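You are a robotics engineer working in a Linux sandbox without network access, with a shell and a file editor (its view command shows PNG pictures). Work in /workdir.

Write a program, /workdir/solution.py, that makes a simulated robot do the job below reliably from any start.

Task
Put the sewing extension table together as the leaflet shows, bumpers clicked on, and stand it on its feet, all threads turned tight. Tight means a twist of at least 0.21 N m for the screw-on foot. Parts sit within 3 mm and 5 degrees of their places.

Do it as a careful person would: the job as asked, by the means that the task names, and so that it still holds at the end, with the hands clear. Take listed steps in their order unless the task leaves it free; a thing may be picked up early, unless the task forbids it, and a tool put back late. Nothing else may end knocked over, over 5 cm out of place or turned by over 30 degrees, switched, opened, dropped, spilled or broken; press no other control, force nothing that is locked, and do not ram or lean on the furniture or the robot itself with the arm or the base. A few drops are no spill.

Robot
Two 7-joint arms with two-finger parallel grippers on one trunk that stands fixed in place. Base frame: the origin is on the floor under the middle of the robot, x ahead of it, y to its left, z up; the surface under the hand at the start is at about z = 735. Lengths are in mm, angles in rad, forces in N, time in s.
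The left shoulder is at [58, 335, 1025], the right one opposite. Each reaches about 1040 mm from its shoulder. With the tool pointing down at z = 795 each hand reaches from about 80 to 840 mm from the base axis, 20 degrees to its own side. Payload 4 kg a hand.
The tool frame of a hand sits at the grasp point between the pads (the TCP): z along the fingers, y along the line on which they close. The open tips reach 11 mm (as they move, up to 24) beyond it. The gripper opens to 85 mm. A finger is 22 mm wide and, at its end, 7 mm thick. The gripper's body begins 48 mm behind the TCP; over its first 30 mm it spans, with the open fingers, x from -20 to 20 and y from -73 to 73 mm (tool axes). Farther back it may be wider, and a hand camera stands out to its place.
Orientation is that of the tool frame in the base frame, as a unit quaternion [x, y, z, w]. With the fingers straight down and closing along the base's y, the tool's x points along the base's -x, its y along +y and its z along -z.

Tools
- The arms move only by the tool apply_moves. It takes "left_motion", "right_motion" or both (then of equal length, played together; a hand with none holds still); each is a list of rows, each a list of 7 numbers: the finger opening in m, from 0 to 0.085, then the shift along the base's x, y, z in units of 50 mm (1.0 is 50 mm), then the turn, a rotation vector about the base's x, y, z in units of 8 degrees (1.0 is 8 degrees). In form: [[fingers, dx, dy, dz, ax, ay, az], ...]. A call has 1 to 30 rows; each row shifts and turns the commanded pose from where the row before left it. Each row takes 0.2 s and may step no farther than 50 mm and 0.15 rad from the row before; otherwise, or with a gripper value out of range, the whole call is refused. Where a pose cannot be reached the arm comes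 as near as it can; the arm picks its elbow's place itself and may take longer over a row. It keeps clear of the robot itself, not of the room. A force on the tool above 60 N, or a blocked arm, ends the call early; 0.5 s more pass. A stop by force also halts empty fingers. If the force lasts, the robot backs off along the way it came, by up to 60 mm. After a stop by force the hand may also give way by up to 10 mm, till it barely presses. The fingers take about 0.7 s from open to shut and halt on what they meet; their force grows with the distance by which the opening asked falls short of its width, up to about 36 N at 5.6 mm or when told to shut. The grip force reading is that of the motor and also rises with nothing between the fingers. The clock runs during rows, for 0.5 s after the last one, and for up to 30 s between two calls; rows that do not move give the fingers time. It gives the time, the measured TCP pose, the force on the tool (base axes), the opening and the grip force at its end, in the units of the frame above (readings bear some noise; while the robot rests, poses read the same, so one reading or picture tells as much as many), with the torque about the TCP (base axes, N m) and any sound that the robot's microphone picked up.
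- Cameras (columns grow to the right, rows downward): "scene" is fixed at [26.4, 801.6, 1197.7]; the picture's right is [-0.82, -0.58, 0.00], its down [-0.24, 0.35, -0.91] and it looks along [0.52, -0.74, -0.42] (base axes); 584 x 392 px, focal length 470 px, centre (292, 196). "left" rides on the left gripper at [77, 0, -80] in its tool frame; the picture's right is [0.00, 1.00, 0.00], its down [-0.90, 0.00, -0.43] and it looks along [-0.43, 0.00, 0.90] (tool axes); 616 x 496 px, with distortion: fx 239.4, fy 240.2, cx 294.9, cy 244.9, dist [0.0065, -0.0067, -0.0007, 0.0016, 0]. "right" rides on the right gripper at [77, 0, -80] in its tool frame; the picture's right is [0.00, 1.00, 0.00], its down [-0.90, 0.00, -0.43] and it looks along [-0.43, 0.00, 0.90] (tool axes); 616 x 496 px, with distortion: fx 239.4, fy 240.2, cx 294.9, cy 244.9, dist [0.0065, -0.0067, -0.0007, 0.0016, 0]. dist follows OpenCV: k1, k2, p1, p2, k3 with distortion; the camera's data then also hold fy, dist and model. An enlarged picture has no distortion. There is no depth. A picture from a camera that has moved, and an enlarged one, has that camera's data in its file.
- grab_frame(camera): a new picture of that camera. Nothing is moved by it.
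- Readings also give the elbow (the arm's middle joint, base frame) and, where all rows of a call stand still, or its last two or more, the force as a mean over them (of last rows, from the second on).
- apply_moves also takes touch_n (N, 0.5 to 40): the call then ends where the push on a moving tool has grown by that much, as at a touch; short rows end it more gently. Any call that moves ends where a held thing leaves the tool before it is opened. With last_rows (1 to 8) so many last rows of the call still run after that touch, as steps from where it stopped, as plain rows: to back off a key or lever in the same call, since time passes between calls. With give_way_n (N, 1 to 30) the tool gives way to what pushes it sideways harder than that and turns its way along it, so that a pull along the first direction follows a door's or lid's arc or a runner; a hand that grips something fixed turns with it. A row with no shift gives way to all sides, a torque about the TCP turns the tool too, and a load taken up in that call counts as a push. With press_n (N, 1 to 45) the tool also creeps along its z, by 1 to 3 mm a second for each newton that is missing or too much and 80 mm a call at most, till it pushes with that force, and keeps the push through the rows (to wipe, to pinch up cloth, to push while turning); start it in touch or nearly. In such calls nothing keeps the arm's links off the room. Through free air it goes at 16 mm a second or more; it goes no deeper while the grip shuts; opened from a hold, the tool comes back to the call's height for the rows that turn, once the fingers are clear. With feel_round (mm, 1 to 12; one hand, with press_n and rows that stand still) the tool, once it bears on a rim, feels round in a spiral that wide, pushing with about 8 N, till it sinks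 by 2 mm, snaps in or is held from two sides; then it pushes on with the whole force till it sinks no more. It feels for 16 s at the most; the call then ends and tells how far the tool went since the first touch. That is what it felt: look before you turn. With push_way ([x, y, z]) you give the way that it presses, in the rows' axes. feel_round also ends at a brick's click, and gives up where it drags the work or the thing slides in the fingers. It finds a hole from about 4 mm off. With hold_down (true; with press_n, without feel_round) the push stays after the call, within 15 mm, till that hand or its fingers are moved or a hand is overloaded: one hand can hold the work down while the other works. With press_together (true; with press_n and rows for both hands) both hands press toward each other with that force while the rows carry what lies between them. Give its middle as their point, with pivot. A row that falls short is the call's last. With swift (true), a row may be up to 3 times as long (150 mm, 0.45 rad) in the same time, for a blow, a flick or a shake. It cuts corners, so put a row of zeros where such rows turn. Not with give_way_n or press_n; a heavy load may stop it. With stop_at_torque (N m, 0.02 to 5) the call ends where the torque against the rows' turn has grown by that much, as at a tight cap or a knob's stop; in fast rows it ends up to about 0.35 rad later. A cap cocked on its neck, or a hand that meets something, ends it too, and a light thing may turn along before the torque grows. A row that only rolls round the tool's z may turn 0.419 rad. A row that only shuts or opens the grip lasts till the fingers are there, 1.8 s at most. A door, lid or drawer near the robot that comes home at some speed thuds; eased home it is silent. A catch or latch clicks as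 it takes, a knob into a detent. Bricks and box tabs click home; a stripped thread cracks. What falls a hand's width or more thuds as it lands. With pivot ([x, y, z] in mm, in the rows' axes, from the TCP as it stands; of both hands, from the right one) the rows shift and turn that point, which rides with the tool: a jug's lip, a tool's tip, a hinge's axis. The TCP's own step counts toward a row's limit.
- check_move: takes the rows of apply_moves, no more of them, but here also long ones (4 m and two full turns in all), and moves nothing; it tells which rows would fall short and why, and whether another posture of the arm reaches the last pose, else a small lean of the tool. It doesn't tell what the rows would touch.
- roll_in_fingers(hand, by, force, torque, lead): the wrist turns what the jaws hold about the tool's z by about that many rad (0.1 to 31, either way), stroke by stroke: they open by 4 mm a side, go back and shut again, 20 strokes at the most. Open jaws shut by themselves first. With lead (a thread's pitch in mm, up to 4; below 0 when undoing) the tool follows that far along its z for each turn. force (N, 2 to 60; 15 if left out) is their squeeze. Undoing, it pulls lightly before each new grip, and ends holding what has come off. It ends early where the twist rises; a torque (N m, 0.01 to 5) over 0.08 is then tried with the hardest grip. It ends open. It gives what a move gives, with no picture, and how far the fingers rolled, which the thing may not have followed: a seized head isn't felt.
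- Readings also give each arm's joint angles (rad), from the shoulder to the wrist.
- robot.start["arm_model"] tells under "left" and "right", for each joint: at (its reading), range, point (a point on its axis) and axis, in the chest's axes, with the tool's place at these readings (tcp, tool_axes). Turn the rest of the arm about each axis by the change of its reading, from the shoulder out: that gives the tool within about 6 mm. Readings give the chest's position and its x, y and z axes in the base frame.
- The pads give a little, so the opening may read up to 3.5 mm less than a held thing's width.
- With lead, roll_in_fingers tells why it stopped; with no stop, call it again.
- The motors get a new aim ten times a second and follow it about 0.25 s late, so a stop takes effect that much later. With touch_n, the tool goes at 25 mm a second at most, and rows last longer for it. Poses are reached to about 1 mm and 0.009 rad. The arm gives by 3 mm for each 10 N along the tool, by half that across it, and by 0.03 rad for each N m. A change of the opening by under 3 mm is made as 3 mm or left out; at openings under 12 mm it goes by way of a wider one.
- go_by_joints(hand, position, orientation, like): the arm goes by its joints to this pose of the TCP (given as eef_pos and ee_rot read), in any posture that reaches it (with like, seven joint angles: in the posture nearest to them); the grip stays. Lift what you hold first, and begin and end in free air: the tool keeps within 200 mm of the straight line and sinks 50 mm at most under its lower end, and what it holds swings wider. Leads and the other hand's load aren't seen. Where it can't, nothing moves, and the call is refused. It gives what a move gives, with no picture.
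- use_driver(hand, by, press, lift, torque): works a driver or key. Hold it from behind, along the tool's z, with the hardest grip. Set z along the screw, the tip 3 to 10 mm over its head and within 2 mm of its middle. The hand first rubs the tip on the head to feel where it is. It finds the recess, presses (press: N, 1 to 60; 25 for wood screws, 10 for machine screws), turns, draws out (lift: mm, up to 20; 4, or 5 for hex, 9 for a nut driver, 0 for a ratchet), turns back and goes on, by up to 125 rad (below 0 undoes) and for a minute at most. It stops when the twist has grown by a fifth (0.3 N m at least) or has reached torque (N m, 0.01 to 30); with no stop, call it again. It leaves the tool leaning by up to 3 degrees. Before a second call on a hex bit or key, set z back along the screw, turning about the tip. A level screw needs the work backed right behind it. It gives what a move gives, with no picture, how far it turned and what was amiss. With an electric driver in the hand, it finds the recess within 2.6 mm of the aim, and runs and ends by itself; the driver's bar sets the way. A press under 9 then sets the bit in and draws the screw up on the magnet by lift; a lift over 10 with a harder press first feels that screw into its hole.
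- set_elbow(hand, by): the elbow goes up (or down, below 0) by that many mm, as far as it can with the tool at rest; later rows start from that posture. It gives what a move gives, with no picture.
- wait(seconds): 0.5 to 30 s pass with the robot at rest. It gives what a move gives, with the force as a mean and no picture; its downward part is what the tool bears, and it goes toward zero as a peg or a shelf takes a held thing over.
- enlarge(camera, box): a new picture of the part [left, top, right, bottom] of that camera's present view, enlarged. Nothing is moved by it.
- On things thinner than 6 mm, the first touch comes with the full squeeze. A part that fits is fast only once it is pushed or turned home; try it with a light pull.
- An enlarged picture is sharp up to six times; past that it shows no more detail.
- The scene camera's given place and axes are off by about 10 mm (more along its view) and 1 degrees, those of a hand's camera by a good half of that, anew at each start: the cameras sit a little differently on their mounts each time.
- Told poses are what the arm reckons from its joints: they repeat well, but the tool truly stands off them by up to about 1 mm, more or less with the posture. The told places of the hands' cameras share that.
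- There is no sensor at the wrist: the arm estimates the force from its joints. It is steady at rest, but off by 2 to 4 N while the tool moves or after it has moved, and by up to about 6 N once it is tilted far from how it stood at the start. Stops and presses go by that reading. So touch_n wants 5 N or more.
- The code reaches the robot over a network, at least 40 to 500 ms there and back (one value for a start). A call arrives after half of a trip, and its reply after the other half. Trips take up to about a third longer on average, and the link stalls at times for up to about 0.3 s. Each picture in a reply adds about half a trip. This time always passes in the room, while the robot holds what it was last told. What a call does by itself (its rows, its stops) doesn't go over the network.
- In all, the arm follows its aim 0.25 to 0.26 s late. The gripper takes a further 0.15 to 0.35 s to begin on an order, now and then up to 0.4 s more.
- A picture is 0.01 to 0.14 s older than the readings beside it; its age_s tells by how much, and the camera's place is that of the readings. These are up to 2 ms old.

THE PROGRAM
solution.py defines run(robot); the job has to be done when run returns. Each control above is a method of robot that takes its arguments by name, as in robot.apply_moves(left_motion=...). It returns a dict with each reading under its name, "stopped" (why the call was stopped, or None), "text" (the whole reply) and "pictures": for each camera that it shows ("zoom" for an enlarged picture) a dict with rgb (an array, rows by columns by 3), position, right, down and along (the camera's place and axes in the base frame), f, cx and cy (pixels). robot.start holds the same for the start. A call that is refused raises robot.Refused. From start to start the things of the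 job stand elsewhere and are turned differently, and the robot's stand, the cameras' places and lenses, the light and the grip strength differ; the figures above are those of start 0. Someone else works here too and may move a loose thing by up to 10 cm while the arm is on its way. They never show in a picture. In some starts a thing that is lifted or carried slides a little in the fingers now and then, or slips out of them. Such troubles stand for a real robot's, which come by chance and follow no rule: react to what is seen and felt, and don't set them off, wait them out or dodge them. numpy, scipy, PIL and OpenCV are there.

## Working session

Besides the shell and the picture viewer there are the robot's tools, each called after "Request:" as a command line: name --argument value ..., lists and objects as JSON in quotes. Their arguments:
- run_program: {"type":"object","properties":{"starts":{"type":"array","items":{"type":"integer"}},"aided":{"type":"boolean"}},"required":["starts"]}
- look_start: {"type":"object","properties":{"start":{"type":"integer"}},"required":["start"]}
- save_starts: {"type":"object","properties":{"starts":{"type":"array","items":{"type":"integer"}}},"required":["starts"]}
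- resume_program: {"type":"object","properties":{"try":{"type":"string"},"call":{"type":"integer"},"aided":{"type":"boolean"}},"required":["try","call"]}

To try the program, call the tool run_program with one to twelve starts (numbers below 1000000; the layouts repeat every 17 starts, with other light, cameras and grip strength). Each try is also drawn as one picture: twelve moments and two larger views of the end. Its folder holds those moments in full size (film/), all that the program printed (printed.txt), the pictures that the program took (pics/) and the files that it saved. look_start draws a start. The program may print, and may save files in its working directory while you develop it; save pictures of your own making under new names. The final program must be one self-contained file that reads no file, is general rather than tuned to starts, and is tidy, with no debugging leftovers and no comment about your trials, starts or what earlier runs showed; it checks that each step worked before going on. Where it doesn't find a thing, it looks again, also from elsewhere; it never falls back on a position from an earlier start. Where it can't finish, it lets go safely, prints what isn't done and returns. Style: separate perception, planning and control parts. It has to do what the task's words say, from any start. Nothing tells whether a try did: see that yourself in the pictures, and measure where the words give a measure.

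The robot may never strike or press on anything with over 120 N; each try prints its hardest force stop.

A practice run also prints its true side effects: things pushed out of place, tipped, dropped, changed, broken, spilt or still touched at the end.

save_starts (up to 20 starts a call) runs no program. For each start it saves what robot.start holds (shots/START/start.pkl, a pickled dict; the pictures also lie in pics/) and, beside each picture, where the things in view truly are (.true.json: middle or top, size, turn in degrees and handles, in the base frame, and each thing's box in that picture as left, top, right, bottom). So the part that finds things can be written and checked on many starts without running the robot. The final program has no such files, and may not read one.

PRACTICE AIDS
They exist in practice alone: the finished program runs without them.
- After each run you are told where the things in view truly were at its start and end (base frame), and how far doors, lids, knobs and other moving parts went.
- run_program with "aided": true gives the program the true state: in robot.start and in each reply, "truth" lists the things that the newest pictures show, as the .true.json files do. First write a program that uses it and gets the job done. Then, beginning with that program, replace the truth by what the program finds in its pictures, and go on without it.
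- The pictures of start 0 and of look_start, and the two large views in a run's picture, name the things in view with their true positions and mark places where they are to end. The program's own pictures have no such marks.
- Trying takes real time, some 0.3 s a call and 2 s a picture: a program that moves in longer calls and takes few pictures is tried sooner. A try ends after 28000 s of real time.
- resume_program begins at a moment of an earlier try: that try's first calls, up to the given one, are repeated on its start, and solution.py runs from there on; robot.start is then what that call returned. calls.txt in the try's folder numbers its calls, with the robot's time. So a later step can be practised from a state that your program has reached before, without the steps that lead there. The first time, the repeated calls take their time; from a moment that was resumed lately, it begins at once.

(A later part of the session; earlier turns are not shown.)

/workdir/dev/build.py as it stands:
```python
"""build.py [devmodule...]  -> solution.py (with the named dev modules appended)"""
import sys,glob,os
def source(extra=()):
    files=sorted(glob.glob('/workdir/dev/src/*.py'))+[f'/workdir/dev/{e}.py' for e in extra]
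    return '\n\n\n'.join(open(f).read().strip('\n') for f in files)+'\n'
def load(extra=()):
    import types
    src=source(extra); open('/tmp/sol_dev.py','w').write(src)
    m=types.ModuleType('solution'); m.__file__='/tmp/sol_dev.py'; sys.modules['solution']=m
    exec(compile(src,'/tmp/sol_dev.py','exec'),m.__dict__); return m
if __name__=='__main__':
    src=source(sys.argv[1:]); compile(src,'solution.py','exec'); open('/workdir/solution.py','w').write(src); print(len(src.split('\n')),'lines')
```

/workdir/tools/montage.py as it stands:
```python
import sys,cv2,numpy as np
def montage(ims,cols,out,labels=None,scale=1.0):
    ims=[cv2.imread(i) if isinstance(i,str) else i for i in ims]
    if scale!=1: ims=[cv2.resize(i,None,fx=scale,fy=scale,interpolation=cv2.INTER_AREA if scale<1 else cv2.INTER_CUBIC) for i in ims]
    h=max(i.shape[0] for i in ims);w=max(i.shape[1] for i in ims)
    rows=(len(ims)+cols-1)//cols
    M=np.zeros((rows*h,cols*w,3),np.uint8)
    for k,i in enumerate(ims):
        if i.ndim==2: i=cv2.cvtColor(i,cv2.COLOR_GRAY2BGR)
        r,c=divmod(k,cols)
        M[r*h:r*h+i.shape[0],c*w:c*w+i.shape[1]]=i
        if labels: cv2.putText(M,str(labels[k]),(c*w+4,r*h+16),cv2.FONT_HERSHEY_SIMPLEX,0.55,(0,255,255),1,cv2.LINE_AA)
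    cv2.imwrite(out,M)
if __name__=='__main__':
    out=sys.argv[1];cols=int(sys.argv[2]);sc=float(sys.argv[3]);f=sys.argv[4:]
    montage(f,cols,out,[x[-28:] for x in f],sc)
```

```bash
cd /workdir; cat dev/src/35_lookouts.py dev/src/36_strokes.py dev/src/40_arms.py dev/src/42_looking.py
```

```text
# ======================================================================================
# Planning: where to look from
# ======================================================================================

def survey_poses(arm, middle):
    """Poses from which a hand's camera covers its own half of the work area."""
    side = np.sign(arm.chain.shoulder[1])
    places = [(-75, 405, 12), (75, 405, 12), (75, 205, 0), (-75, 205, 0), (-75, 5, 0), (75, 5, 0)]
    return [downward(middle + (x, side * y, 0), -side * Y).turned(side * lean * DEG * X) for x, y, lean in places]


def calibration_poses(scene, arm):
    """Poses that show the top from many sides, in the order of the wrist's roll."""
    router, options = Router(scene, arm), []
    for facing, lean in itertools.product(circle(12), (0 * X, X, -X, Y, -Y)):
        frame = axes(-Z, facing) @ turn(20 * DEG * lean)
        pose = Pose(scene.top.p - frame @ (265 * unit(Z - 0.12 * X) + arm.camera.mount.p), frame)
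        joints = arm.chain.reach(pose)
        if joints is not None and router.room(joints) > 20:
            options.append((pose, joints))
    chosen = options[len(options) // 2:][:1]
    while len(chosen) < min(8, len(options)):
        chosen.append(max(options, key=lambda new: min(
            length(new[0].x - old.x) + 2.5 * length(new[0].z - old.z) for old, _ in chosen)))
    return [pose for pose, _ in sorted(chosen, key=lambda option: option[1][6])]


def plan_lookouts(scene, transfer):
    """Three poses in a row that show a loose part from close by; None if there are none."""
    arm, part = transfer.arm, transfer.part
    berths, options = Berths(scene, arm), []
    above = level(part.pose.p) + (scene.board.p[2] + CARRY_HEIGHT + tip_reach(30)) * Z
    inward = unit(level(arm.chain.shoulder - above)) * np.sign(length(level(arm.chain.shoulder - above)) - EASY_RADIUS)
    grip_facing = unit(np.cross(Z, transfer.grip.tool.y))
    for angle, pull in itertools.product(np.arange(12) * 30 * DEG, (0, 30, 60, 90)):
        middle = downward(above + pull * inward, turn(angle * Z) @ grip_facing)
        seen = middle.take(part.pose.p)
        if -10 < seen[0] < 100:
            options.append((min(angle, 2 * np.pi - angle) + pull / 40, middle))
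    for _, middle in sorted(options, key=lambda option: option[0]):
        poses = [middle.shifted(shift * middle.y) for shift in (60, -60, 0)]
        postures = [berths.posture(pose) for pose in poses]
        if (all(berths.cost(pose, transfer.grip.opening) < np.inf for pose in poses)
                and np.ptp(postures, axis=0).max() < 1):
            return poses
    return None
# ======================================================================================
# Planning: screwing
# ======================================================================================

PITCH = 1.25
ROLL_STEP = 0.15
ROLLING_OPENING = FOOT.width + 8
CAGE_OPENING = FOOT.width + 3
LEAST_HOLD_DISTANCE = 240.0


def free_roll(berths, tool, opening):
    """How far the tool can roll clockwise from a pose by its last joint."""
    arm, joints = berths.arm, berths.arm.chain.reach(tool)
    sense = np.sign(arm.chain.forward(joints)[2][6] @ tool.z)
    most = arm.chain.high[6] - joints[6] if sense > 0 else joints[6] - arm.chain.low[6]
    for roll in np.arange(0, most, 2 * ROLL_STEP):
        points = tool.turned(roll * tool.z).put(hand_skin(opening))
        if (gap(berths.things, points) < 2
                or arm_gap(arm, joints + sense * roll * np.eye(7)[6], berths.other_joints) < 15):
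            return max(roll - 2 * ROLL_STEP, 0.0)
    return most


def over_foot(scene, seat, facing):
    """The tool's pose round a foot on its stud, with the pads reaching past its underside."""
    return downward(scene.top.put(seat.pose.p) + Z * (tip_reach(FOOT.width) - FOOT.height / 2 - 1), facing)


@dataclass
class Screwing:
    """One hand turns a foot while the other keeps the top from turning along."""

    arm: "Arm"
    facing: np.ndarray      # where the turning hand's camera points at the start of a stroke, in the top's frame
    stroke: float
    held: Seat
    held_facing: np.ndarray


def plan_screwing(scene, arms, seat):
    """The best way to screw a foot home; None if there is none."""
    options = []
    for arm, held, sign in itertools.product(arms, scene.seats, (-1, 1)):
        away = held.pose.p - seat.pose.p
        if held.kind is not FOOT or length(away) < LEAST_HOLD_DISTANCE:
            continue
        hold = over_foot(scene, held, sign * scene.top.R @ away)
        hold_berths = Berths(scene, arm.other)
        if hold_berths.cost(hold, FOOT.width + 2 * SLACKS[0]) == np.inf:
            continue
        berths = Berths(scene, arm, other_joints=arm.other.chain.reach(hold))
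        for facing in circle(24):
            tool = over_foot(scene, seat, scene.top.R @ facing)
            if berths.cost(tool, ROLLING_OPENING) < np.inf:
                stroke = free_roll(berths, tool, ROLLING_OPENING)
                room = arm_gap(arm, arm.chain.reach(tool), berths.other_joints)
                cost = -stroke - min(room, 100) / 50 + (strain(arm, tool.p) + strain(arm.other, hold.p)) / 200
                options.append((cost, Screwing(arm, facing, stroke, held, sign * unit(away))))
    options = [option for option in options if option[1].stroke > 1.2]
    return min(options, key=lambda option: option[0])[1] if options else None
# ======================================================================================
# Control: the arms
# ======================================================================================

SHIFT_UNIT, TURN_UNIT, MOST_ROWS = 50.0, 8 * DEG, 30
TOUCH = 8.0


class Link:
    """The robot's calls, and its newest readings."""

    def __init__(self, robot):
        self.robot, self.readings = robot, robot.start

    def call(self, name, **arguments):
        reply = getattr(self.robot, name)(**arguments)
        if "left_eef_pos" in reply:
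            self.readings = reply
        return reply


class Arm:
    """One arm with its hand and camera."""

    def __init__(self, link, side):
        self.link, self.side, self.other = link, side, None
        self.chain = Chain(link.readings, side)
        self.camera = Camera(link.readings["pictures"][side], self.pose)
        self.asked_opening = min(self.opening, FULLY_OPEN)
        self.load = None    # the transfer under way

    def reading(self, name):
        return np.array(self.link.readings[f"{self.side}_{name}"], float)

    @property
    def pose(self):
        return Pose(self.reading("eef_pos"), Rotation.from_quat(self.reading("ee_rot")).as_matrix())

    @property
    def joints(self):
        return self.reading("joint angles")

    @property
    def opening(self):
        return float(self.reading("opening"))

    def skin(self):
        """Points on the hand and its load, in the tool frame."""
        points = hand_skin(self.opening)
        return points if self.load is None else np.vstack([points, self.load.grip.part.put(self.load.part.kind.skin)])

    def row(self, shift=np.zeros(3), vector=np.zeros(3)):
        return [self.asked_opening / 1000, *map(float, shift / SHIFT_UNIT), *map(float, vector / TURN_UNIT)]

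    def rows(self, start, end, pace=40.0, turn_pace=0.1):
        shift, vector = end.p - start.p, turn_of(end.R @ start.R.T)
        count = int(max(length(shift) / pace, length(vector) / turn_pace)) + 1
        return [self.row(shift / count, vector / count)] * count

    def play(self, rows, **options):
        """Runs rows of motion. Gives the reason if they were stopped."""
        for first in range(0, len(rows), MOST_ROWS):
            motion = {f"{self.side}_motion": rows[first:first + MOST_ROWS]}
            stopped = self.link.call("apply_moves", **motion, **options)["stopped"]
            if stopped:
                return stopped
        return None

    def move(self, pose, pace=40.0, **options):
        """Goes straight to a pose."""
        return self.play(self.rows(self.pose, pose, pace), **options)

    def shift(self, shift, pace=40.0, **options):
        return self.move(self.pose.shifted(shift), pace, **options)

    def set_fingers(self, opening):
        opening = float(np.clip(opening, 0, FULLY_OPEN))
        if opening != self.asked_opening:
            self.asked_opening = opening
            self.play([self.row()])

    def swing_to(self, joints, pose=None):
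        """Goes by the joints to a posture. Gives the reason if it was stopped or refused."""
        pose = pose or self.chain.forward(joints)[0]
        try:
            return self.link.call("go_by_joints", hand=self.side, position=pose.p.tolist(), like=joints.tolist(),
                                  orientation=Rotation.from_matrix(pose.R).as_quat().tolist())["stopped"]
        except self.link.robot.Refused as refusal:
            return str(refusal)

    def look(self, point=None, radius=None):
        """A picture: the whole view, or an enlargement of a ball about a point."""
        if point is None:
            picture = self.link.call("grab_frame", camera=self.side)["pictures"][self.side]
            self.camera.note(picture, self.pose)
        else:
            lens, seen = self.camera.lens, self.camera.pose(self.pose).take(point)
            ring = lens.project(seen + radius * circle(8) @ axes(seen, X).T)
            half = np.clip(np.ptp(ring, axis=0) / 2, lens.size / 12, lens.size / 2)
            centre = np.clip(ring.mean(axis=0), half, lens.size - half)
            box = [*map(float, centre - half), *map(float, centre + half)]
            picture = self.link.call("enlarge", camera=self.side, box=box)["pictures"]["zoom"]
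        return View(picture, self.camera, self.opening, (self.other.pose, self.other.opening))


def make_arms(robot):
    link = Link(robot)
    left, right = Arm(link, "left"), Arm(link, "right")
    left.other, right.other = right, left
    return left, right


def rise(scene, arm):
    above = carry_pose(scene, arm.pose, arm.skin())
    if above.p[2] > arm.pose.p[2] + 15:
        arm.move(above, pace=25)


def travel(scene, arm, pose):
    """Takes the tool through free air to a pose at or above carrying height."""
    goal = arm.chain.reach(pose)
    if goal is None:
        raise Setback(f"the {arm.side} hand cannot reach there")
    route = Router(scene, arm).route(arm.joints, goal)
    if route is None:
        raise Setback(f"no free way for the {arm.side} hand")
    for joints in route:
        stopped = arm.swing_to(joints, pose if joints is goal else None)
        if stopped:
            raise Setback(f"the {arm.side} hand was stopped on its way: {stopped}")


def park(scene, arm):
    pose = park_pose(arm)
    if length(arm.pose.p - pose.p) > 20:
        rise(scene, arm)
        travel(scene, arm, pose)
# ======================================================================================
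# Control: looking
# ======================================================================================

USUAL_MIDDLE = np.array([455.0, 75.0, LOOKOUT_HEIGHT])


def tour(scene, arm, poses):
    """Pictures from those of the poses that the arm can get to. It ends parked."""
    views = []
    for pose in poses:
        try:
            travel(scene, arm, pose)
        except Setback:
            continue
        views.append(arm.look())
    park(scene, arm)
    return views


def survey(scene, arms, middle):
    """Pictures of the whole work area."""
    for arm in arms:
        park(scene, arm)
    return [view for arm in arms for view in tour(scene, arm, survey_poses(arm, middle))]


def find_workplace(scene, arms):
    """Finds the board, the top and the leaflet, and calibrates both hand cameras on the top."""
    views = []
    for shift in ((0, 0, 0), (50, 90, 30), (-40, -90, 30)):
        views += survey(scene, arms, USUAL_MIDDLE + shift)
        board, top = find_board(views), find_top(views, BENCH_HEIGHT + BOARD_THICKNESS + PLATE)
        if board.match > 0.2 and top.match > 0.2:
            break
    else:
        raise GaveUp("the board and the top were not found")
    scene.board, scene.top = board.pose, top.pose
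    scene.leaflet = leaflet_room(leaflet_pose(scene.board, 205, 0))
    tops, near_views = [], []
    for arm in arms:
        for _ in range(3):
            near = tour(scene, arm, calibration_poses(scene, arm))
            fit = calibrate(arm.camera, scene.top, near + [view for view in views if view.camera is arm.camera])
            if fit.match > 0.7:
                break
            arm.camera.error, views = Pose(), survey(scene, arms, USUAL_MIDDLE)
            scene.top = find_top(views, scene.top.p[2]).pose
        else:
            raise GaveUp(f"the {arm.side} camera could not be calibrated")
        tops.append(fit.pose)
        near_views += near
    for view in views + near_views:
        view.channels.clear()
    scene.top = Pose(np.mean([top.p for top in tops], axis=0), axes(Z, tops[-1].x))
    board = scene.board.at_height(scene.top.p[2] - PLATE)
    scene.board = fit_shape(BOARD_SHAPE, board, views, (14, 8, 4, 3), ON_A_FLOOR).pose
    scene.leaflet = find_leaflet(scene.board, views + near_views) or scene.leaflet
    list_loose_parts(scene, views)


def look_round(scene, arms):
    """Finds the top and the loose parts anew, from places that differ a little each time."""
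    scene.surveys += 1
    middle = scene.board.at_height(LOOKOUT_HEIGHT).p + 25 * heading(2.4 * scene.surveys) - 15 * X
    views = survey(scene, arms, middle)
    if not track_top(scene, views):
        raise Setback("the top was not found")
    list_loose_parts(scene, views)


def track_top(scene, views, screens=()):
    """Brings the top's pose up to date, searching for it if it is not where it was."""
    top = locate_top(scene, views, screens)
    if top is None:
        last, scene.top = scene.top, find_top(views, scene.top.p[2]).pose
        top, scene.top = locate_top(scene, views, screens), last
    if top is not None:
        scene.relevel(top.p[2] - scene.top.p[2])
        scene.top = top
    return top is not None


def sight_top(scene, arm):
    """Measures the top from where the hand is. Gives the view."""
    view, last = arm.look(), scene.top
    screens = placed(arm.load.part.kind.solids, view.tool @ arm.load.grip.part) if arm.load else []
    if not track_top(scene, [view], screens):
        raise Setback("the top is not in sight")
    if length(scene.top.put(TOP_SHAPE.points) - last.put(TOP_SHAPE.points)).max() > 15:
        raise Setback("the top has moved")
    return view


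def inspect(scene, transfer):
    """Measures a loose part from close by, with the hand that is to take it."""
    arm, part = transfer.arm, transfer.part
    poses, views = plan_lookouts(scene, transfer), []
    if poses is None:
        raise Setback(f"the {part.kind.name} cannot be looked at")
    travel(scene, arm, poses[0])
    for pose in poses:
        if pose is not poses[0] and arm.move(pose):
            raise Setback(f"the {arm.side} hand was stopped on its way")
        views.append(arm.look() if part.kind is BRACE else arm.look(part.pose.p, 45))
    pose = examine(scene, part, views)
    if pose is None:
        scene.blanks.append(part.pose.p)
        scene.loose.remove(part)
        raise Setback(f"the {part.kind.name} is not where it was")
    sunk = gap(scene.surfaces(), pose.put(part.kind.skin))
    if abs(sunk) < 3:
        scene.relevel(sunk)
    part.pose = pose


def check_seat(scene, arm, seat, low=-2.0, high=2.0):
    """Whether a part shows on its seat, at most so far below and above it."""
    view = sight_top(scene, arm)
    if seat.kind is not BRACE:
        view = arm.look(scene.top.put(seat.pose.p), 40)
    offset = offset_from_seat(scene, seat, [view])
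    return offset is not None and length(level(offset)) < 2.5 and low < offset[2] < high
```

```bash
cd /workdir; cat dev/src/44_handling.py dev/src/46_screwing.py dev/src/50_job.py
```

```text
# ======================================================================================
# Control: handling parts
# ======================================================================================

HOVER = 5.0         # between a part and the tip of its stud or pin, while it is lined up
SLID = 1.5          # how far a part may have moved in the fingers
IN_HAND = (3, 0.3, 3, 0.003, 0.1, 0.003)


def go_above(scene, arm, tool):
    above = carry_pose(scene, tool, arm.skin())
    now = arm.pose
    if length(above.p - now.p) > 40 or length(turn_of(above.R @ now.R.T)) > 0.3:
        travel(scene, arm, above)
    elif arm.move(above):
        raise Setback(f"the {arm.side} hand was stopped on its way")


def descend(arm, tool, gentle=6.0):
    """Goes down to a pose, feeling its way, the last of it slowly. Gives how far above it the tool ends."""
    now = arm.pose
    turning = tool.shifted(Z * min(gentle, max(now.p[2] - tool.p[2], 0)))
    arm.play(arm.rows(now, turning, pace=20) + arm.rows(turning, tool, pace=1.6), touch_n=TOUCH)
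    return arm.pose.p[2] - tool.p[2]


def look_at_load(arm):
    part = arm.load.grip.part
    view = arm.look() if arm.load.part.kind is BRACE else arm.look(arm.pose.put(part.p), 34)
    return locate_load(arm.load.part.kind, part, view, IN_HAND)


def holds(arm):
    return abs(arm.opening - arm.load.grip.width + 1) < 4


def let_go(scene, arm, opening):
    arm.set_fingers(opening)
    if arm.load:
        scene.held.remove(arm.load.part.kind)
    arm.load = None


def take(scene, transfer):
    arm, part, grip = transfer.arm, transfer.part, transfer.grip
    arm.set_fingers(grip.opening)
    go_above(scene, arm, grip.tool)
    if descend(arm, grip.tool, gentle=3) > 1.5:
        raise Setback(f"the fingers met something on their way to the {part.kind.name}")
    arm.set_fingers(0)
    missed_by = arm.pose.take(grip.tool.p)
    grip.part = grip.part.shifted(missed_by * (1, 0, 1))
    arm.load = transfer
    scene.loose.remove(part)
    scene.held.append(part.kind)
    if not holds(arm):
        let_go(scene, arm, grip.opening)
        raise Setback(f"the fingers missed the {part.kind.name}")
    transfer.first_sight = look_at_load(arm)
    rise(scene, arm)
    check_load(arm)


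def check_load(arm):
    """Makes sure that the part is still in the fingers. One that has slid is no longer fitted directly."""
    transfer = arm.load
    if not holds(arm):
        raise Setback(f"the {transfer.part.kind.name} slipped out of the fingers")
    if transfer.direct:
        sight, first = look_at_load(arm), transfer.first_sight
        moved = length(sight.pose.put(transfer.part.kind.skin) - first.pose.put(transfer.part.kind.skin)).max()
        note("load", moved, first, sight)
        if moved > 3 * SLID:
            transfer.direct = False
            raise Setback(f"the {transfer.part.kind.name} slid in the fingers")


def set_down(scene, arm):
    transfer = arm.load
    kind, tool = transfer.part.kind, plan_setting_down(scene, transfer)
    if tool is None:
        raise Setback(f"no room to set the {kind.name} down")
    go_above(scene, arm, tool)
    check_load(arm)
    if descend(arm, tool.shifted(-4 * Z), gentle=12) > 20:
        raise Setback(f"the {kind.name} met something on its way down")
    pose = tool @ transfer.grip.part
    let_go(scene, arm, transfer.grip.opening)
    if kind.reversible and abs(pose.z[2]) > 0.9:
        pose = Pose(pose.p, axes(Z, pose.x))
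    scene.loose.append(Part(kind, pose))
    rise(scene, arm)


def line_up(scene, arm, facing):
    """Brings the held part just above the tip of its stud or pin. Gives the tool's pose at the seat."""
    transfer = arm.load
    seat = transfer.seat
    lift = (seat.kind.mouth - seat.pose.p[2] + seat.kind.height / 2 + HOVER) * Z
    seated = seated_tool(scene, seat, scene.top.R @ facing, transfer.grip.part)
    if descend(arm, seated.shifted(lift), gentle=0) > 2:
        raise Setback(f"the {seat.kind.name} met something above its seat")
    for _ in range(4):
        view = sight_top(scene, arm)
        seated = seated_tool(scene, seat, scene.top.R @ facing, transfer.grip.part)
        hover = seated.shifted(lift)
        reach = view.tool.inverse() @ hover
        miss = length(reach.put(transfer.grip.part.put(seat.kind.skin)) - transfer.grip.part.put(seat.kind.skin)).max()
        note("line up", miss, reach.p)
        if miss < 0.35:
            break
        arm.play(arm.rows(view.tool, hover))
    return seated


def slip_on(arm, seated, play):
    """Lowers the held part straight down. Gives how far above its seat it ends."""
    drop = arm.pose.p[2] - seated.p[2]
    entry = min(drop, HOVER + 5)
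    rows = [arm.row(-Z * entry / 7)] * 7
    if drop > entry:
        rows += arm.rows(Pose(), Pose(-Z * max(drop - entry - 3, 0)), pace=20) + [arm.row(-Z * (3 + play) / 4)] * 4
    arm.play(rows, touch_n=TOUCH)
    return arm.pose.p[2] - seated.p[2]


def click_on(arm, seated):
    """Presses the held bumper on to its pin till it clicks."""
    for force in (28, 38, 45):
        reply = arm.link.call("apply_moves", **{f"{arm.side}_motion": [arm.row()] * 10}, press_n=force)
        note("press", force, arm.pose.p[2] - seated.p[2], reply["text"][-200:])
        if arm.pose.p[2] < seated.p[2] + 1:
            break
    clicked = "snap" in reply["text"]
    arm.shift(Z * 0.35 * abs(arm.reading("ft_force")[2]), pace=5)
    return clicked


def mount(scene, arm):
    """Puts the held part on its seat, and makes sure that it sits there."""
    transfer = arm.load
    seat, tool = transfer.seat, plan_mounting(scene, transfer)
    if tool is None:
        transfer.direct = False
        raise Setback(f"the {arm.side} hand cannot put the {seat.kind.name} on its seat")
    facing = (tool @ transfer.grip.part).x @ scene.top.R
    go_above(scene, arm, tool)
    check_load(arm)
    sight_top(scene, arm)
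    seated = line_up(scene, arm, facing)
    check_load(arm)
    above = slip_on(arm, seated, play=2)
    note("slip on", above)
    if above > ENTERS[seat.kind] + 2:
        transfer.direct = False
        raise Setback(f"the {seat.kind.name} did not go on")
    if seat.kind is BUMPER:
        click_on(arm, seated)
    if seat.kind is FOOT:
        start_thread(scene, arm, seat)
    let_go(scene, arm, transfer.grip.opening)
    seat.filled = True
    rise(scene, arm)
    if not check_seat(scene, arm, seat, high=2 + ENTERS[seat.kind] * (seat.kind is FOOT)):
        note("seat check failed")


ENTERS = {BUMPER: PIN_HEIGHT, BRACE: 0, LEG: 0, FOOT: 7}
# ======================================================================================
# Control: screwing
# ======================================================================================

FREE_TURN = 26.0        # a foot turns at least this far before it bears on its leg
MOST_TURN = 60.0
STOP_TWIST, TIGHT_TWIST, LEAST_TWIST = 0.3, 0.38, 0.28


def roll(arm, angle, step=ROLL_STEP, **options):
    """Rolls the tool clockwise, following the thread. Gives how far it went and whether it was stopped."""
    count, start = int(np.ceil(abs(angle) / step)), arm.pose
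    row = arm.row(-Z * PITCH * angle / count / (2 * np.pi), -Z * angle / count)
    done = 0.0
    for first in range(0, count, 18):
        rows = [row] * min(18, count - first)
        stopped = arm.play(rows, **options)
        done, start = done + turn_of(arm.pose.R @ start.R.T) @ -Z, arm.pose
        if stopped:
            return done, True
    return done, False


def twist(arm):
    """The twist that the resting tool puts on what it holds, as the arm estimates it."""
    arm.link.call("wait", seconds=0.5)
    return float(arm.reading("torque")[2])


def start_thread(scene, arm, seat):
    """Turns the foot that rests on its stud until the thread holds it."""
    stroke = free_roll(Berths(scene, arm), arm.pose, ROLLING_OPENING)
    arm.shift(-1.5 * Z)
    before = arm.pose.p[2]
    seat.turned, _ = roll(arm, stroke, stop_at_torque=STOP_TWIST)
    note("start thread", seat.turned, arm.pose.p[2] - before, arm.reading("ft_force"))


def reach_foot(scene, arm, seat, facing, opening):
    """Brings the open fingers down round a foot."""
    arm.set_fingers(FOOT.width + 2 * SLACKS[0])
    go_above(scene, arm, over_foot(scene, seat, scene.top.R @ facing))
    sight_top(scene, arm)
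    if descend(arm, over_foot(scene, seat, scene.top.R @ facing), gentle=0) > 2:
        raise Setback("the fingers met something on their way to a foot")
    view = sight_top(scene, arm)
    arm.play(arm.rows(view.tool, over_foot(scene, seat, scene.top.R @ facing)))
    arm.set_fingers(opening)


def wind_up(arm, idle):
    """Turns a foot on in small steps while its twist is short of tight. Gives the twist at the end."""
    twists = [twist(arm) - idle]
    while twists[-1] < TIGHT_TWIST and len(twists) < 8:
        roll(arm, 0.05)
        twists.append(twist(arm) - idle)
    note("wind up", np.array(twists), idle)
    return twists[-1]


def stroke_foot(arm, seat, stroke):
    """One stroke on a foot, and back. Gives whether the foot became tight."""
    arm.set_fingers(0)
    if abs(arm.opening - FOOT.width) > 3:
        raise Setback("the fingers missed the foot")
    idle, start = twist(arm), arm.pose
    turned, tight, end = 0.0, False, stroke - 0.4
    while turned < end - 0.1 and not tight:
        fast = min(FREE_TURN - seat.turned - turned, end - turned)
        angle, step = (fast, ROLL_STEP) if fast > 0.3 else (end - turned, 0.07)
        done, stopped = roll(arm, angle, step, stop_at_torque=STOP_TWIST)
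        turned += done
        if stopped:
            before = arm.pose
            tight = wind_up(arm, idle) > LEAST_TWIST
            turned += turn_of(arm.pose.R @ before.R.T) @ -Z
    seat.turned += turned
    loaded = twist(arm)
    arm.set_fingers(ROLLING_OPENING)
    note("stroke", seat.turned, tight, loaded - idle, loaded - twist(arm), arm.pose.p - start.p, arm.reading("ft_force"))
    if not tight:
        roll(arm, -turned)
        arm.move(start)
    return tight


def screw_home(scene, arms, seat):
    plan = plan_screwing(scene, arms, seat)
    if plan is None:
        raise GaveUp("the hands cannot both reach the top to screw a foot on")
    arm, holder = plan.arm, plan.arm.other
    for each in arms:
        park(scene, each)
    reach_foot(scene, holder, plan.held, plan.held_facing, CAGE_OPENING)
    reach_foot(scene, arm, seat, plan.facing, ROLLING_OPENING)
    while not seat.tight:
        if seat.turned > MOST_TURN:
            raise GaveUp("a foot turns without getting tight")
        seat.tight = stroke_foot(arm, seat, plan.stroke)
    for each in (holder, arm):
        each.set_fingers(FOOT.width + 2 * SLACKS[0])
        rise(scene, each)
    if not check_seat(scene, arm, seat):
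        note("foot check failed")
# ======================================================================================
# The job
# ======================================================================================

MOST_SETBACKS, MOST_STEPS = 25, 90


def fetch(scene, arms, kind):
    """Takes up the next part of a kind."""
    transfer = plan_next(scene, arms, kind)
    if transfer is None:
        raise Setback(f"no {kind.name} was found that a hand can take")
    arm = transfer.arm
    park(scene, arm.other)
    rise(scene, arm)
    arm.set_fingers(transfer.grip.opening)
    inspect(scene, transfer)
    seats = [transfer.seat] + [seat for seat in scene.open_seats(kind) if seat is not transfer.seat]
    transfer = plan_for(scene, arms, transfer.part, seats)
    if transfer is not None and transfer.arm is arm:
        take(scene, transfer)


def next_step(scene, arms):
    """Does the next thing that the leaflet asks for. Gives whether there was one."""
    for arm in arms:
        if arm.load:
            park(scene, arm.other)
            (mount if arm.load.direct else set_down)(scene, arm)
            return True
    for kind in KINDS:
        if scene.open_seats(kind):
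            fetch(scene, arms, kind)
            return True
    for seat in scene.seats:
        if seat.kind is FOOT and not seat.tight:
            screw_home(scene, arms, seat)
            return True
    return False


def back_off(scene, arms):
    """Frees the hands of everything but a part that they carry, and lifts them clear."""
    for arm in arms:
        if not (arm.load and holds(arm)):
            let_go(scene, arm, max(arm.opening + 8, 40))
        rise(scene, arm)


def finish(scene, arms):
    setbacks, stale = 0, False
    for _ in range(MOST_STEPS):
        try:
            if stale:
                look_round(scene, arms)
                stale = False
            checkpoint(scene, arms)
            if not next_step(scene, arms):
                return
        except Setback as setback:
            print(f"Looking again: {setback}.")
            setbacks, stale = setbacks + 1, True
            if setbacks > MOST_SETBACKS:
                raise GaveUp(f"too many setbacks, the last being that {setback}") from None
            back_off(scene, arms)
    raise GaveUp("it took too many steps")


def run(robot):
    scene, arms = Scene(), make_arms(robot)
    try:
        find_workplace(scene, arms)
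        finish(scene, arms)
    except (GaveUp, Setback) as reason:
        print(f"Not done: {reason}.")
```

```bash
cd /workdir; cat dev/data.py; cat dev/fake.py; cat tools/truth.py | head -50; ls runs/012_start13 runs/012_start13/views runs/012_start4; cat runs/012_start13/log.txt
```

```text
import sys,pickle,time,glob; sys.path.insert(0,'/workdir/dev'); sys.path.insert(0,'/workdir/tools')
import build; S=build.load(); globals().update({k:v for k,v in vars(S).items() if not k.startswith('__')})
from montage import montage
np.set_printoptions(precision=2,suppress=True,linewidth=200)
def mkview(o,cam):
    v=View.__new__(View); v.rgb=cv2.imdecode(o['rgb'],1); v.lens=Lens.__new__(Lens); vars(v.lens).update(o['lens']); v.camera=cam
    v.told=Pose(*o['told']); v.opening=o['opening']; v.other_hand=(Pose(*o['other'][:2]),o['other'][2]); v.channels={}; return v
def load(st):
    f=sorted(glob.glob(f'/workdir/runs/*_start{st}/data.pkl'))[-1]; d=pickle.load(open(f,'rb')); cams={}
    for s in ('left','right'):
        c=cams[s]=Camera.__new__(Camera); c.mount=Pose(*d['mount'][s]); c.error=Pose(); c.white=np.ones(3,'f4')
    d['cams']=cams
    d['survey']=[mkview(v,cams[s]) for s,v in d['survey']]
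    d['calib']=[[mkview(v,cams[s]) for v in vs] for s,vs in d['calib']]
    d['close']=[(k,p,[mkview(v,cams[s]) for v in vs]) for s,k,p,vs in d['close']]
    return d
def bgr(v): return np.ascontiguousarray(v.rgb[...,::-1])
def tr(d,name): return [t for t in d['truth'] if t['name'].endswith(name)]
def yaw(p): return np.degrees(np.arctan2(p.x[1],p.x[0]))
def sh(f): return f'{f.pose.p} z {f.pose.z} m {f.match:.2f} c {f.contrast:.1f} n {f.count} d {f.doubt:.2f}'
def prep(st):
    d=load(st); b=find_board(d['survey']); top=find_top(d['survey'],749.5); tops=[]
    for s,c in d['cams'].items(): tops.append(calibrate(c,top.pose,[g[0] for g in d['calib'] if g[0].camera is c]+[v for v in d['survey'] if v.camera is c]).pose)
    for v in d['survey']+[v for g in d['calib'] for v in g]: v.channels={}
    d['tops']=tops
    scene=Scene(); scene.top=fit_shape(TOP_SHAPE,top.pose,d['survey'],(8,4,2),ON_A_FLOOR).pose
    f=fit_shape(BOARD_SHAPE,b.pose,d['survey'],(14,8,4,3),ON_A_FLOOR); scene.board=f.pose; d['bfit']=f
    return d,scene
def draw(v,shape,pose,im=None,col=(0,255,255)):
    im=bgr(v) if im is None else im
    P=pose.put(shape.edges(pose.take(v.pose.p))[0])
    for u in v.project(P): cv2.circle(im,tuple(int(round(x*4)) for x in np.clip(u,-999,9999)),3,col,-1,cv2.LINE_AA,2)
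    return im
"""offline scenes from the saved truth"""
import sys,pickle,time; sys.path.insert(0,'/workdir/dev')
from data import *
from truth import truth
class FakeRobot:
    def __init__(s,st): s.start=pickle.load(open(f'/workdir/shots/{st}/start.pkl','rb'))
def set_joints(arm,q):
    p=arm.chain.forward(q)[0]; r=arm.link.readings
    r[arm.side+'_joint angles']=list(q); r[arm.side+'_eef_pos']=list(p.p); r[arm.side+'_ee_rot']=list(Rotation.from_matrix(p.R).as_quat())
def fake(st):
    arms=make_arms(FakeRobot(st)); scene=Scene(); T=truth(st)
    for t in T:
        c=np.array(t['centre'],float); yw=t['yaw']*DEG
        if 'board' in t['name']: scene.board=Pose((*c[:2],744),turn(Z*(yw+np.pi/2)))
        elif 'table top' in t['name']: scene.top=Pose((*c[:2],749.5),turn(Z*yw))
    for t in T:
        c=np.array(t['centre'],float); yw=t['yaw']*DEG
        for k in KINDS:
            if t['name'].endswith(k.name):
                pose=Pose(c,turn(Z*yw))
                tl=t['tilt']*DEG
                if tl>2*DEG:
                    l=scene.board.take(c); out=scene.board.R@(np.sign(l[0])*X if 170-abs(l[0])<400-abs(l[1]) else np.sign(l[1])*Y)
                    if t['tilt']>85: pose=pose.turned(tl*pose.x)
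                    elif k is BRACE:
                        best=None
                        for r in np.arange(-16,17,1.):
                            for q in np.arange(-4,4.1,.25):
                                P=pose.turned(r*DEG*pose.x).turned(q*DEG*pose.y); g=abs(gap(scene.surfaces(),P.put(k.skin)))+abs(angle_between(P.z,Z)-tl)/DEG*.3
                                if best is None or g<best[0]: best=(g,P)
                        pose=best[1]
                    else: pose=pose.turned(tl*np.cross(Z,out))
                pose=pose.shifted(-Z*gap(scene.surfaces(),pose.put(k.skin)))
                p=Part(k,pose); p.truth=t; scene.loose.append(p)
    L=[t for t in T if 'leaflet' in t['name']]
    if L:
        yw=(L[0]['yaw']+90)*DEG; c=np.array(L[0]['centre'])-96.5*heading(yw); c[2]=735
        scene.leaflet=leaflet_room(Pose(c,turn(yw*Z)@turn(LEAFLET_LEAN*Y)),-220,220)
    else: scene.leaflet=leaflet_room(leaflet_pose(scene.board,250,0),-300,300)
    for a in arms: set_joints(a,a.chain.reach(park_pose(a)))
    return scene,arms
import json,glob,pickle
def truth(s):
    seen=[]
    for c in ('scene','left','right'):
        try: d=json.load(open(f'/workdir/shots/{s}/pics/000_{c}.true.json'))
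        except FileNotFoundError: continue
        for t in d['things']:
            if not any(t['name']==u['name'] and t.get('centre')==u.get('centre') for u in seen): seen.append(t)
    return sorted(seen,key=lambda t:t['name'])
if __name__=='__main__':
    import sys
    for s in sys.argv[1:]:
        d=pickle.load(open(f'/workdir/shots/{s}/start.pkl','rb'))
        print('==',s,d['left_eef_pos'],d['right_eef_pos'],d['chest position'])
        for t in truth(s):
            ex={k:v for k,v in t.items() if k not in('name','centre','size','yaw','tilt','foot_top_z','box')}
            print('  ',t['name'][-9:],[int(x) for x in t['centre']],[int(x) for x in t['size']] if s=='0' or t['name'] in('assembly board','extension table top') else '',int(t['yaw']),t['tilt'] or '',[int(x) for x in t['foot_top_z']],ex or '')
runs/012_start13:
calls.txt
film
film.png
log.txt
pics
printed.txt
solution.py
views

runs/012_start13/views:
0.pkl
1.pkl
10.pkl
11.pkl
12.pkl
13.pkl
14.pkl
15.pkl
16.pkl
17.pkl
18.pkl
19.pkl
2.pkl
20.pkl
21.pkl
22.pkl
23.pkl
24.pkl
25.pkl
26.pkl
27.pkl
28.pkl
29.pkl
3.pkl
30.pkl
31.pkl
32.pkl
33.pkl
34.pkl
4.pkl
5.pkl
6.pkl
7.pkl
8.pkl
9.pkl

runs/012_start4:
calls.txt
ck
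film
film.png
log.txt
pics
printed.txt
solution.py
views
   79  112.9 c78 v35 PRINT Not done: the board and the top were not found.
   79  112.9 c78 v35 END
```

```bash
cd /workdir; head -c 7000 runs/012_start4/log.txt; cat tools/montage.py
```

```text
   63  109.3 c45 v20 calibrate <[489.77  94.37 749.79] tilt [-0.01 -0.06] m0.99 c25.2 n2164 d0.12> [1.83 1.62 7.37] [ 0.39 -0.09  0.06]
   89  153.9 c62 v28 calibrate <[490.64  93.95 748.77] tilt [-0.03 -0.13] m0.99 c34.1 n2152 d0.15> [-1.18  3.51 -1.96] [0.08 0.26 0.18]
   92  153.9 c62 v28 find_leaflet P[857.95 166.63 783.89] z[0.45 0.04 0.89] yaw 4.98 [103.  232.  203.5]
  105  153.9 c62 v28 list_loose_parts bumper[631.   6. 752.] bumper[349. 158. 752.] leg[ 504. -185.  767.] leg[545. 464. 767.] leg[493. 446. 767.] leg[347. -24. 767.] brace[ 487. -111.  747.] brace[494. 299. 748.] foot[435. 541. 744.] foot[ 339. -168.  753.] foot[ 376. -255.  753.] foot[378. 431. 752.]
  105  153.9 c62 v28 CHECKPOINT ............
  106  153.9 c62 v28 plan_next right bumper P[349.43 157.78 751.93] z[0. 0. 1.] yaw 0.00 direct [ 38. -28.   8.] tool P[349.43 157.78 770.93] z[ 0.  0. -1.] yaw 180.00 slack 8.0
  117  176.0 c69 v31 closed_end None
  117  176.0 c69 v31 examine P[349.61 157.8  751.22] z[-0.02 -0.    1.  ] yaw -0.00 moved [ 0.18  0.03 -0.71]
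  126  186.5 c75 v33 load 0.31 <[-1.03  0.14 21.42] tilt [-0.   -3.47] m1.00 c6.5 n27 d2.11> <[-1.15  0.15 21.57] tilt [-0.   -4.03] m1.00 c9.0 n27 d2.14>
  126  186.5 c75 v33 CHECKPOINT ............
  131  191.6 c77 v34 load 0.19 <[-1.03  0.14 21.42] tilt [-0.   -3.47] m1.00 c6.5 n27 d2.11> <[-1.1   0.16 21.5 ] tilt [-0.   -3.82] m1.00 c9.5 n27 d2.13>
  131  191.6 c78 v35 locate_top P[490.81  93.96 748.57] z[0. 0. 1.] yaw -91.06
  136  196.6 c80 v36 locate_top P[490.54  93.91 748.74] z[0. 0. 1.] yaw -91.06
  136  196.6 c80 v36 line up 0.76 [-0.3   0.02 -0.61]
  138  197.8 c82 v37 locate_top P[490.83  93.85 748.95] z[0. 0. 1.] yaw -91.06
  138  197.8 c82 v37 line up 1.00 [ 0.52 -0.67 -0.47]
  139  199.0 c84 v38 locate_top P[490.66  93.64 748.87] z[0. 0. 1.] yaw -91.06
  139  199.0 c84 v38 line up 0.83 [-0.41 -0.03  0.62]
  141  200.3 c86 v39 locate_top P[490.57  93.59 748.84] z[0. 0. 1.] yaw -91.06
  141  200.3 c86 v39 line up 1.04 [ 0.22  0.7  -0.57]
  142  201.5 c88 v40 load 0.24 <[-1.03  0.14 21.42] tilt [-0.   -3.47] m1.00 c6.5 n27 d2.11> <[-1.12  0.19 21.52] tilt [-0.   -3.92] m1.00 c8.6 n28 d2.13>
  148  204.9 c89 v40 slip on 1.48
  155  207.6 c90 v40   text heard: snap
  155  207.6 c90 v40 press 28 0.18  1294.0]
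right joints allow a turn about the tool's z of: [4.538, -2.967]
chest position: [-0.6, -0.3, 1024.7]
chest axes: [[1.0, 0.0, 0.0006], [0.0, 1.0, 0.0002], [-0.0006, -0.0002, 1.0]]
heard: snap
  162  212.2 c94 v41 locate_top P[492.02  94.9  748.94] z[0. 0. 1.] yaw -91.05
  162  212.2 c95 v42 offset_from_seat [ 0.12 -0.09 -0.42]
  162  212.2 c95 v42 CHECKPOINT o...........
  163  212.2 c95 v42 plan_next left bumper P[630.89   6.3  751.36] z[0. 0. 1.] yaw 0.00 direct [38. 28.  8.] tool P[630.89   6.3  770.36] z[ 0.  0. -1.] yaw -165.00 slack 8.0
  171  225.2 c103 v45 closed_end None
  171  225.2 c103 v45 examine P[630.48   6.61 751.2 ] z[-0.02 -0.    1.  ] yaw -0.00 moved [-0.41  0.3  -0.16]
  179  235.6 c109 v47 load 0.86 <[-1.64 -0.1  20.52] tilt [ 0.   -2.59] m1.00 c5.2 n27 d1.84> <[-2.02 -0.1  20.99] tilt [ 0.   -3.85] m1.00 c6.8 n27 d1.94>
  179  235.6 c109 v47 CHECKPOINT o...........
  183  238.6 c111 v48 load 0.62 <[-1.64 -0.1  20.52] tilt [ 0.   -2.59] m1.00 c5.2 n27 d1.84> <[-1.95 -0.08 20.84] tilt [ 0.   -3.41] m1.00 c7.4 n27 d1.90>
  183  238.6 c112 v49 locate_top P[491.05  95.2  749.92] z[0. 0. 1.] yaw -91.09
  188  243.4 c114 v50 locate_top None
  189  243.4 c114 v50 locate_top None
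  189  243.4 c114 v50 PRINT Looking again: the top is not in sight.
  234  290.6 c143 v62 locate_top P[491.51  95.08 749.5 ] z[0. 0. 1.] yaw -90.93
  243  290.6 c143 v62 list_loose_parts leg[ 503. -184.  767.] leg[347. -24. 767.] leg[492. 446. 767.] leg[545. 464. 767.] brace[ 487. -111.  747.] brace[494. 299. 748.] foot[434. 541. 744.] foot[ 376. -255.  753.] foot[ 339. -168.  753.] foot[378. 432. 753.]
  243  290.6 c143 v62 CHECKPOINT o...........
  254  303.4 c145 v63 load 0.58 <[-1.64 -0.1  20.52] tilt [ 0.   -2.59] m1.00 c5.2 n27 d1.84> <[-1.97 -0.05 20.82] tilt [ 0.   -3.26] m1.00 c7.5 n27 d1.88>
  255  303.4 c146 v64 locate_top P[491.14  95.36 749.9 ] z[0. 0. 1.] yaw -91.10
  259  308.3 c148 v65 locate_top None
  260  308.3 c148 v65 locate_top None
  260  308.3 c148 v65 PRINT Looking again: the top is not in sight.
  309  356.8 c177 v77 locate_top P[491.44  95.14 749.31] z[0. 0. 1.] yaw -90.93
  319  356.8 c177 v77 list_loose_parts leg[ 503. -184.  767.] leg[493. 446. 767.] leg[347. -24. 767.] leg[545. 464. 767.] brace[ 487. -111.  746.] brace[494. 299. 748.] foot[435. 541. 744.] foot[ 339. -168.  753.] foot[379. 431. 752.] foot[ 376. -255.  753.]
  319  356.8 c177 v77 CHECKPOINT o...........
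  328  369.1 c179 v78 load 0.59 <[-1.64 -0.1  20.52] tilt [ 0.   -2.59] m1.00 c5.2 n27 d1.84> <[-1.98 -0.02 20.83] tilt [ 0.  -3.2] m1.00 c7.2 n28 d1.88>
  329  369.1 c180 v79 locate_top P[491.23  95.26 749.91] z[0. 0. 1.] yaw -91.11
  333  373.9 c182 v80 locate_top None
  334  373.9 c182 v80 locate_top None
  334  373.9 c182 v80 PRINT Looking again: the top is not in sight.
  379  418.8 c209 v91 locate_top P[491.19  94.97 749.85] z[0. 0. 1.] yaw -91.00
  388  418.8 c209 v91 list_loose_parts leg[ 503. -184.  767.] leg[492. 445. 768.] leg[347. -24. 767.] leg[545. 463. 767.] brace[ 487. -111.  747.] brace[494. 299. 747.] foot[ 376. -255.  753.] foot[ 339. -168.  753.] foot[378. 432. 754.] foot[435. 541. 744.]
  388  418.8 c209 v91 CHECKPOINT o...........
  399  431.4 c211 v92 load 0.53 <[-1.64 -0.1  20.52] tilt [ 0.   -2.59] m1.00 c5.2 n27 d1.84> <[-1.93 -0.03 20.81] tilt [ 0.   -3.13] m1.00 c7.3 n27 d1.88>
  399  431.4 c212 v93 locate_top P[490.97  95.39 749.9 ] z[0. 0. 1.] yaw -91.09
  404  436.4 c214 v94 locate_top None
  404  436.4 c214 v94 locate_top None
  404  436.4 c214 v94 PRINT Looking again: the top is not in sight.
  449  481.8 c243 v106 locate_top P[491.43  95.13 749.53] z[0. 0. 1.] yaw -90.96
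  457  481.8 c243 v106 list_loose_parts leg[ 504. -184.  767.] leg[493. 446. 767.] leg[347. -24. 767.] leg[545. 464. 767.] brace[ 487. -111.  747.] brace[494. 299. 748.] foot[435. 541. 744.] foot[ 339. -168.  753.] foot[ 376. -255.  753.] foot[378. 432. 753.]
  457  481.8 c243 v106 CHECKPOINT o...........
  467  493.6 c245 v107 load 0.57 <[-1.64 -0.1  20.52] tilt [ 0.   -2.59] m1.00 c5.2 n27 d1.84> <[-1.92 -0.02 20.86] tilt [ 0.  -3.2] m1.00 c7.3 n28 d1.88>
  468  493.6 c246 v108 locate_top P[491.15  95.27 749.98] z[0. 0. 1.] yaw -91.08
  472  498.4 c248 v109 locate_top None
  473  498.4 c248 v109 locate_top None
  473  498.4 c248 v109 PRINT Looking again: the top is not in sight.
  523  546.6 c277 v121 locate_top P[491.4   94.99 749.34] z[0. 0. 1.] yaw -90.91
  534  546.6 c277 v121 list_loose_parts leg[ 504. -184.  767.] leg[545. 464. 767.] leg[347. -24. 767.] leg[492. 446. 767.] brace[ 487. -111.  747.] brace[494. 299. 748.] foot[435. 541. 744.] foot[ 339. -168.  753.] foot[ 376. -255.  753.] foot[378. 432. 753.]
  534  546.6 c277 v121 CHimport sys,cv2,numpy as np
def montage(ims,cols,out,labels=None,scale=1.0):
    ims=[cv2.imread(i) if isinstance(i,str) else i for i in ims]
    if scale!=1: ims=[cv2.resize(i,None,fx=scale,fy=scale,interpolation=cv2.INTER_AREA if scale<1 else cv2.INTER_CUBIC) for i in ims]
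    h=max(i.shape[0] for i in ims);w=max(i.shape[1] for i in ims)
    rows=(len(ims)+cols-1)//cols
    M=np.zeros((rows*h,cols*w,3),np.uint8)
    for k,i in enumerate(ims):
        if i.ndim==2: i=cv2.cvtColor(i,cv2.COLOR_GRAY2BGR)
        r,c=divmod(k,cols)
        M[r*h:r*h+i.shape[0],c*w:c*w+i.shape[1]]=i
        if labels: cv2.putText(M,str(labels[k]),(c*w+4,r*h+16),cv2.FONT_HERSHEY_SIMPLEX,0.55,(0,255,255),1,cv2.LINE_AA)
    cv2.imwrite(out,M)
if __name__=='__main__':
    out=sys.argv[1];cols=int(sys.argv[2]);sc=float(sys.argv[3]);f=sys.argv[4:]
    montage(f,cols,out,[x[-28:] for x in f],sc)
```

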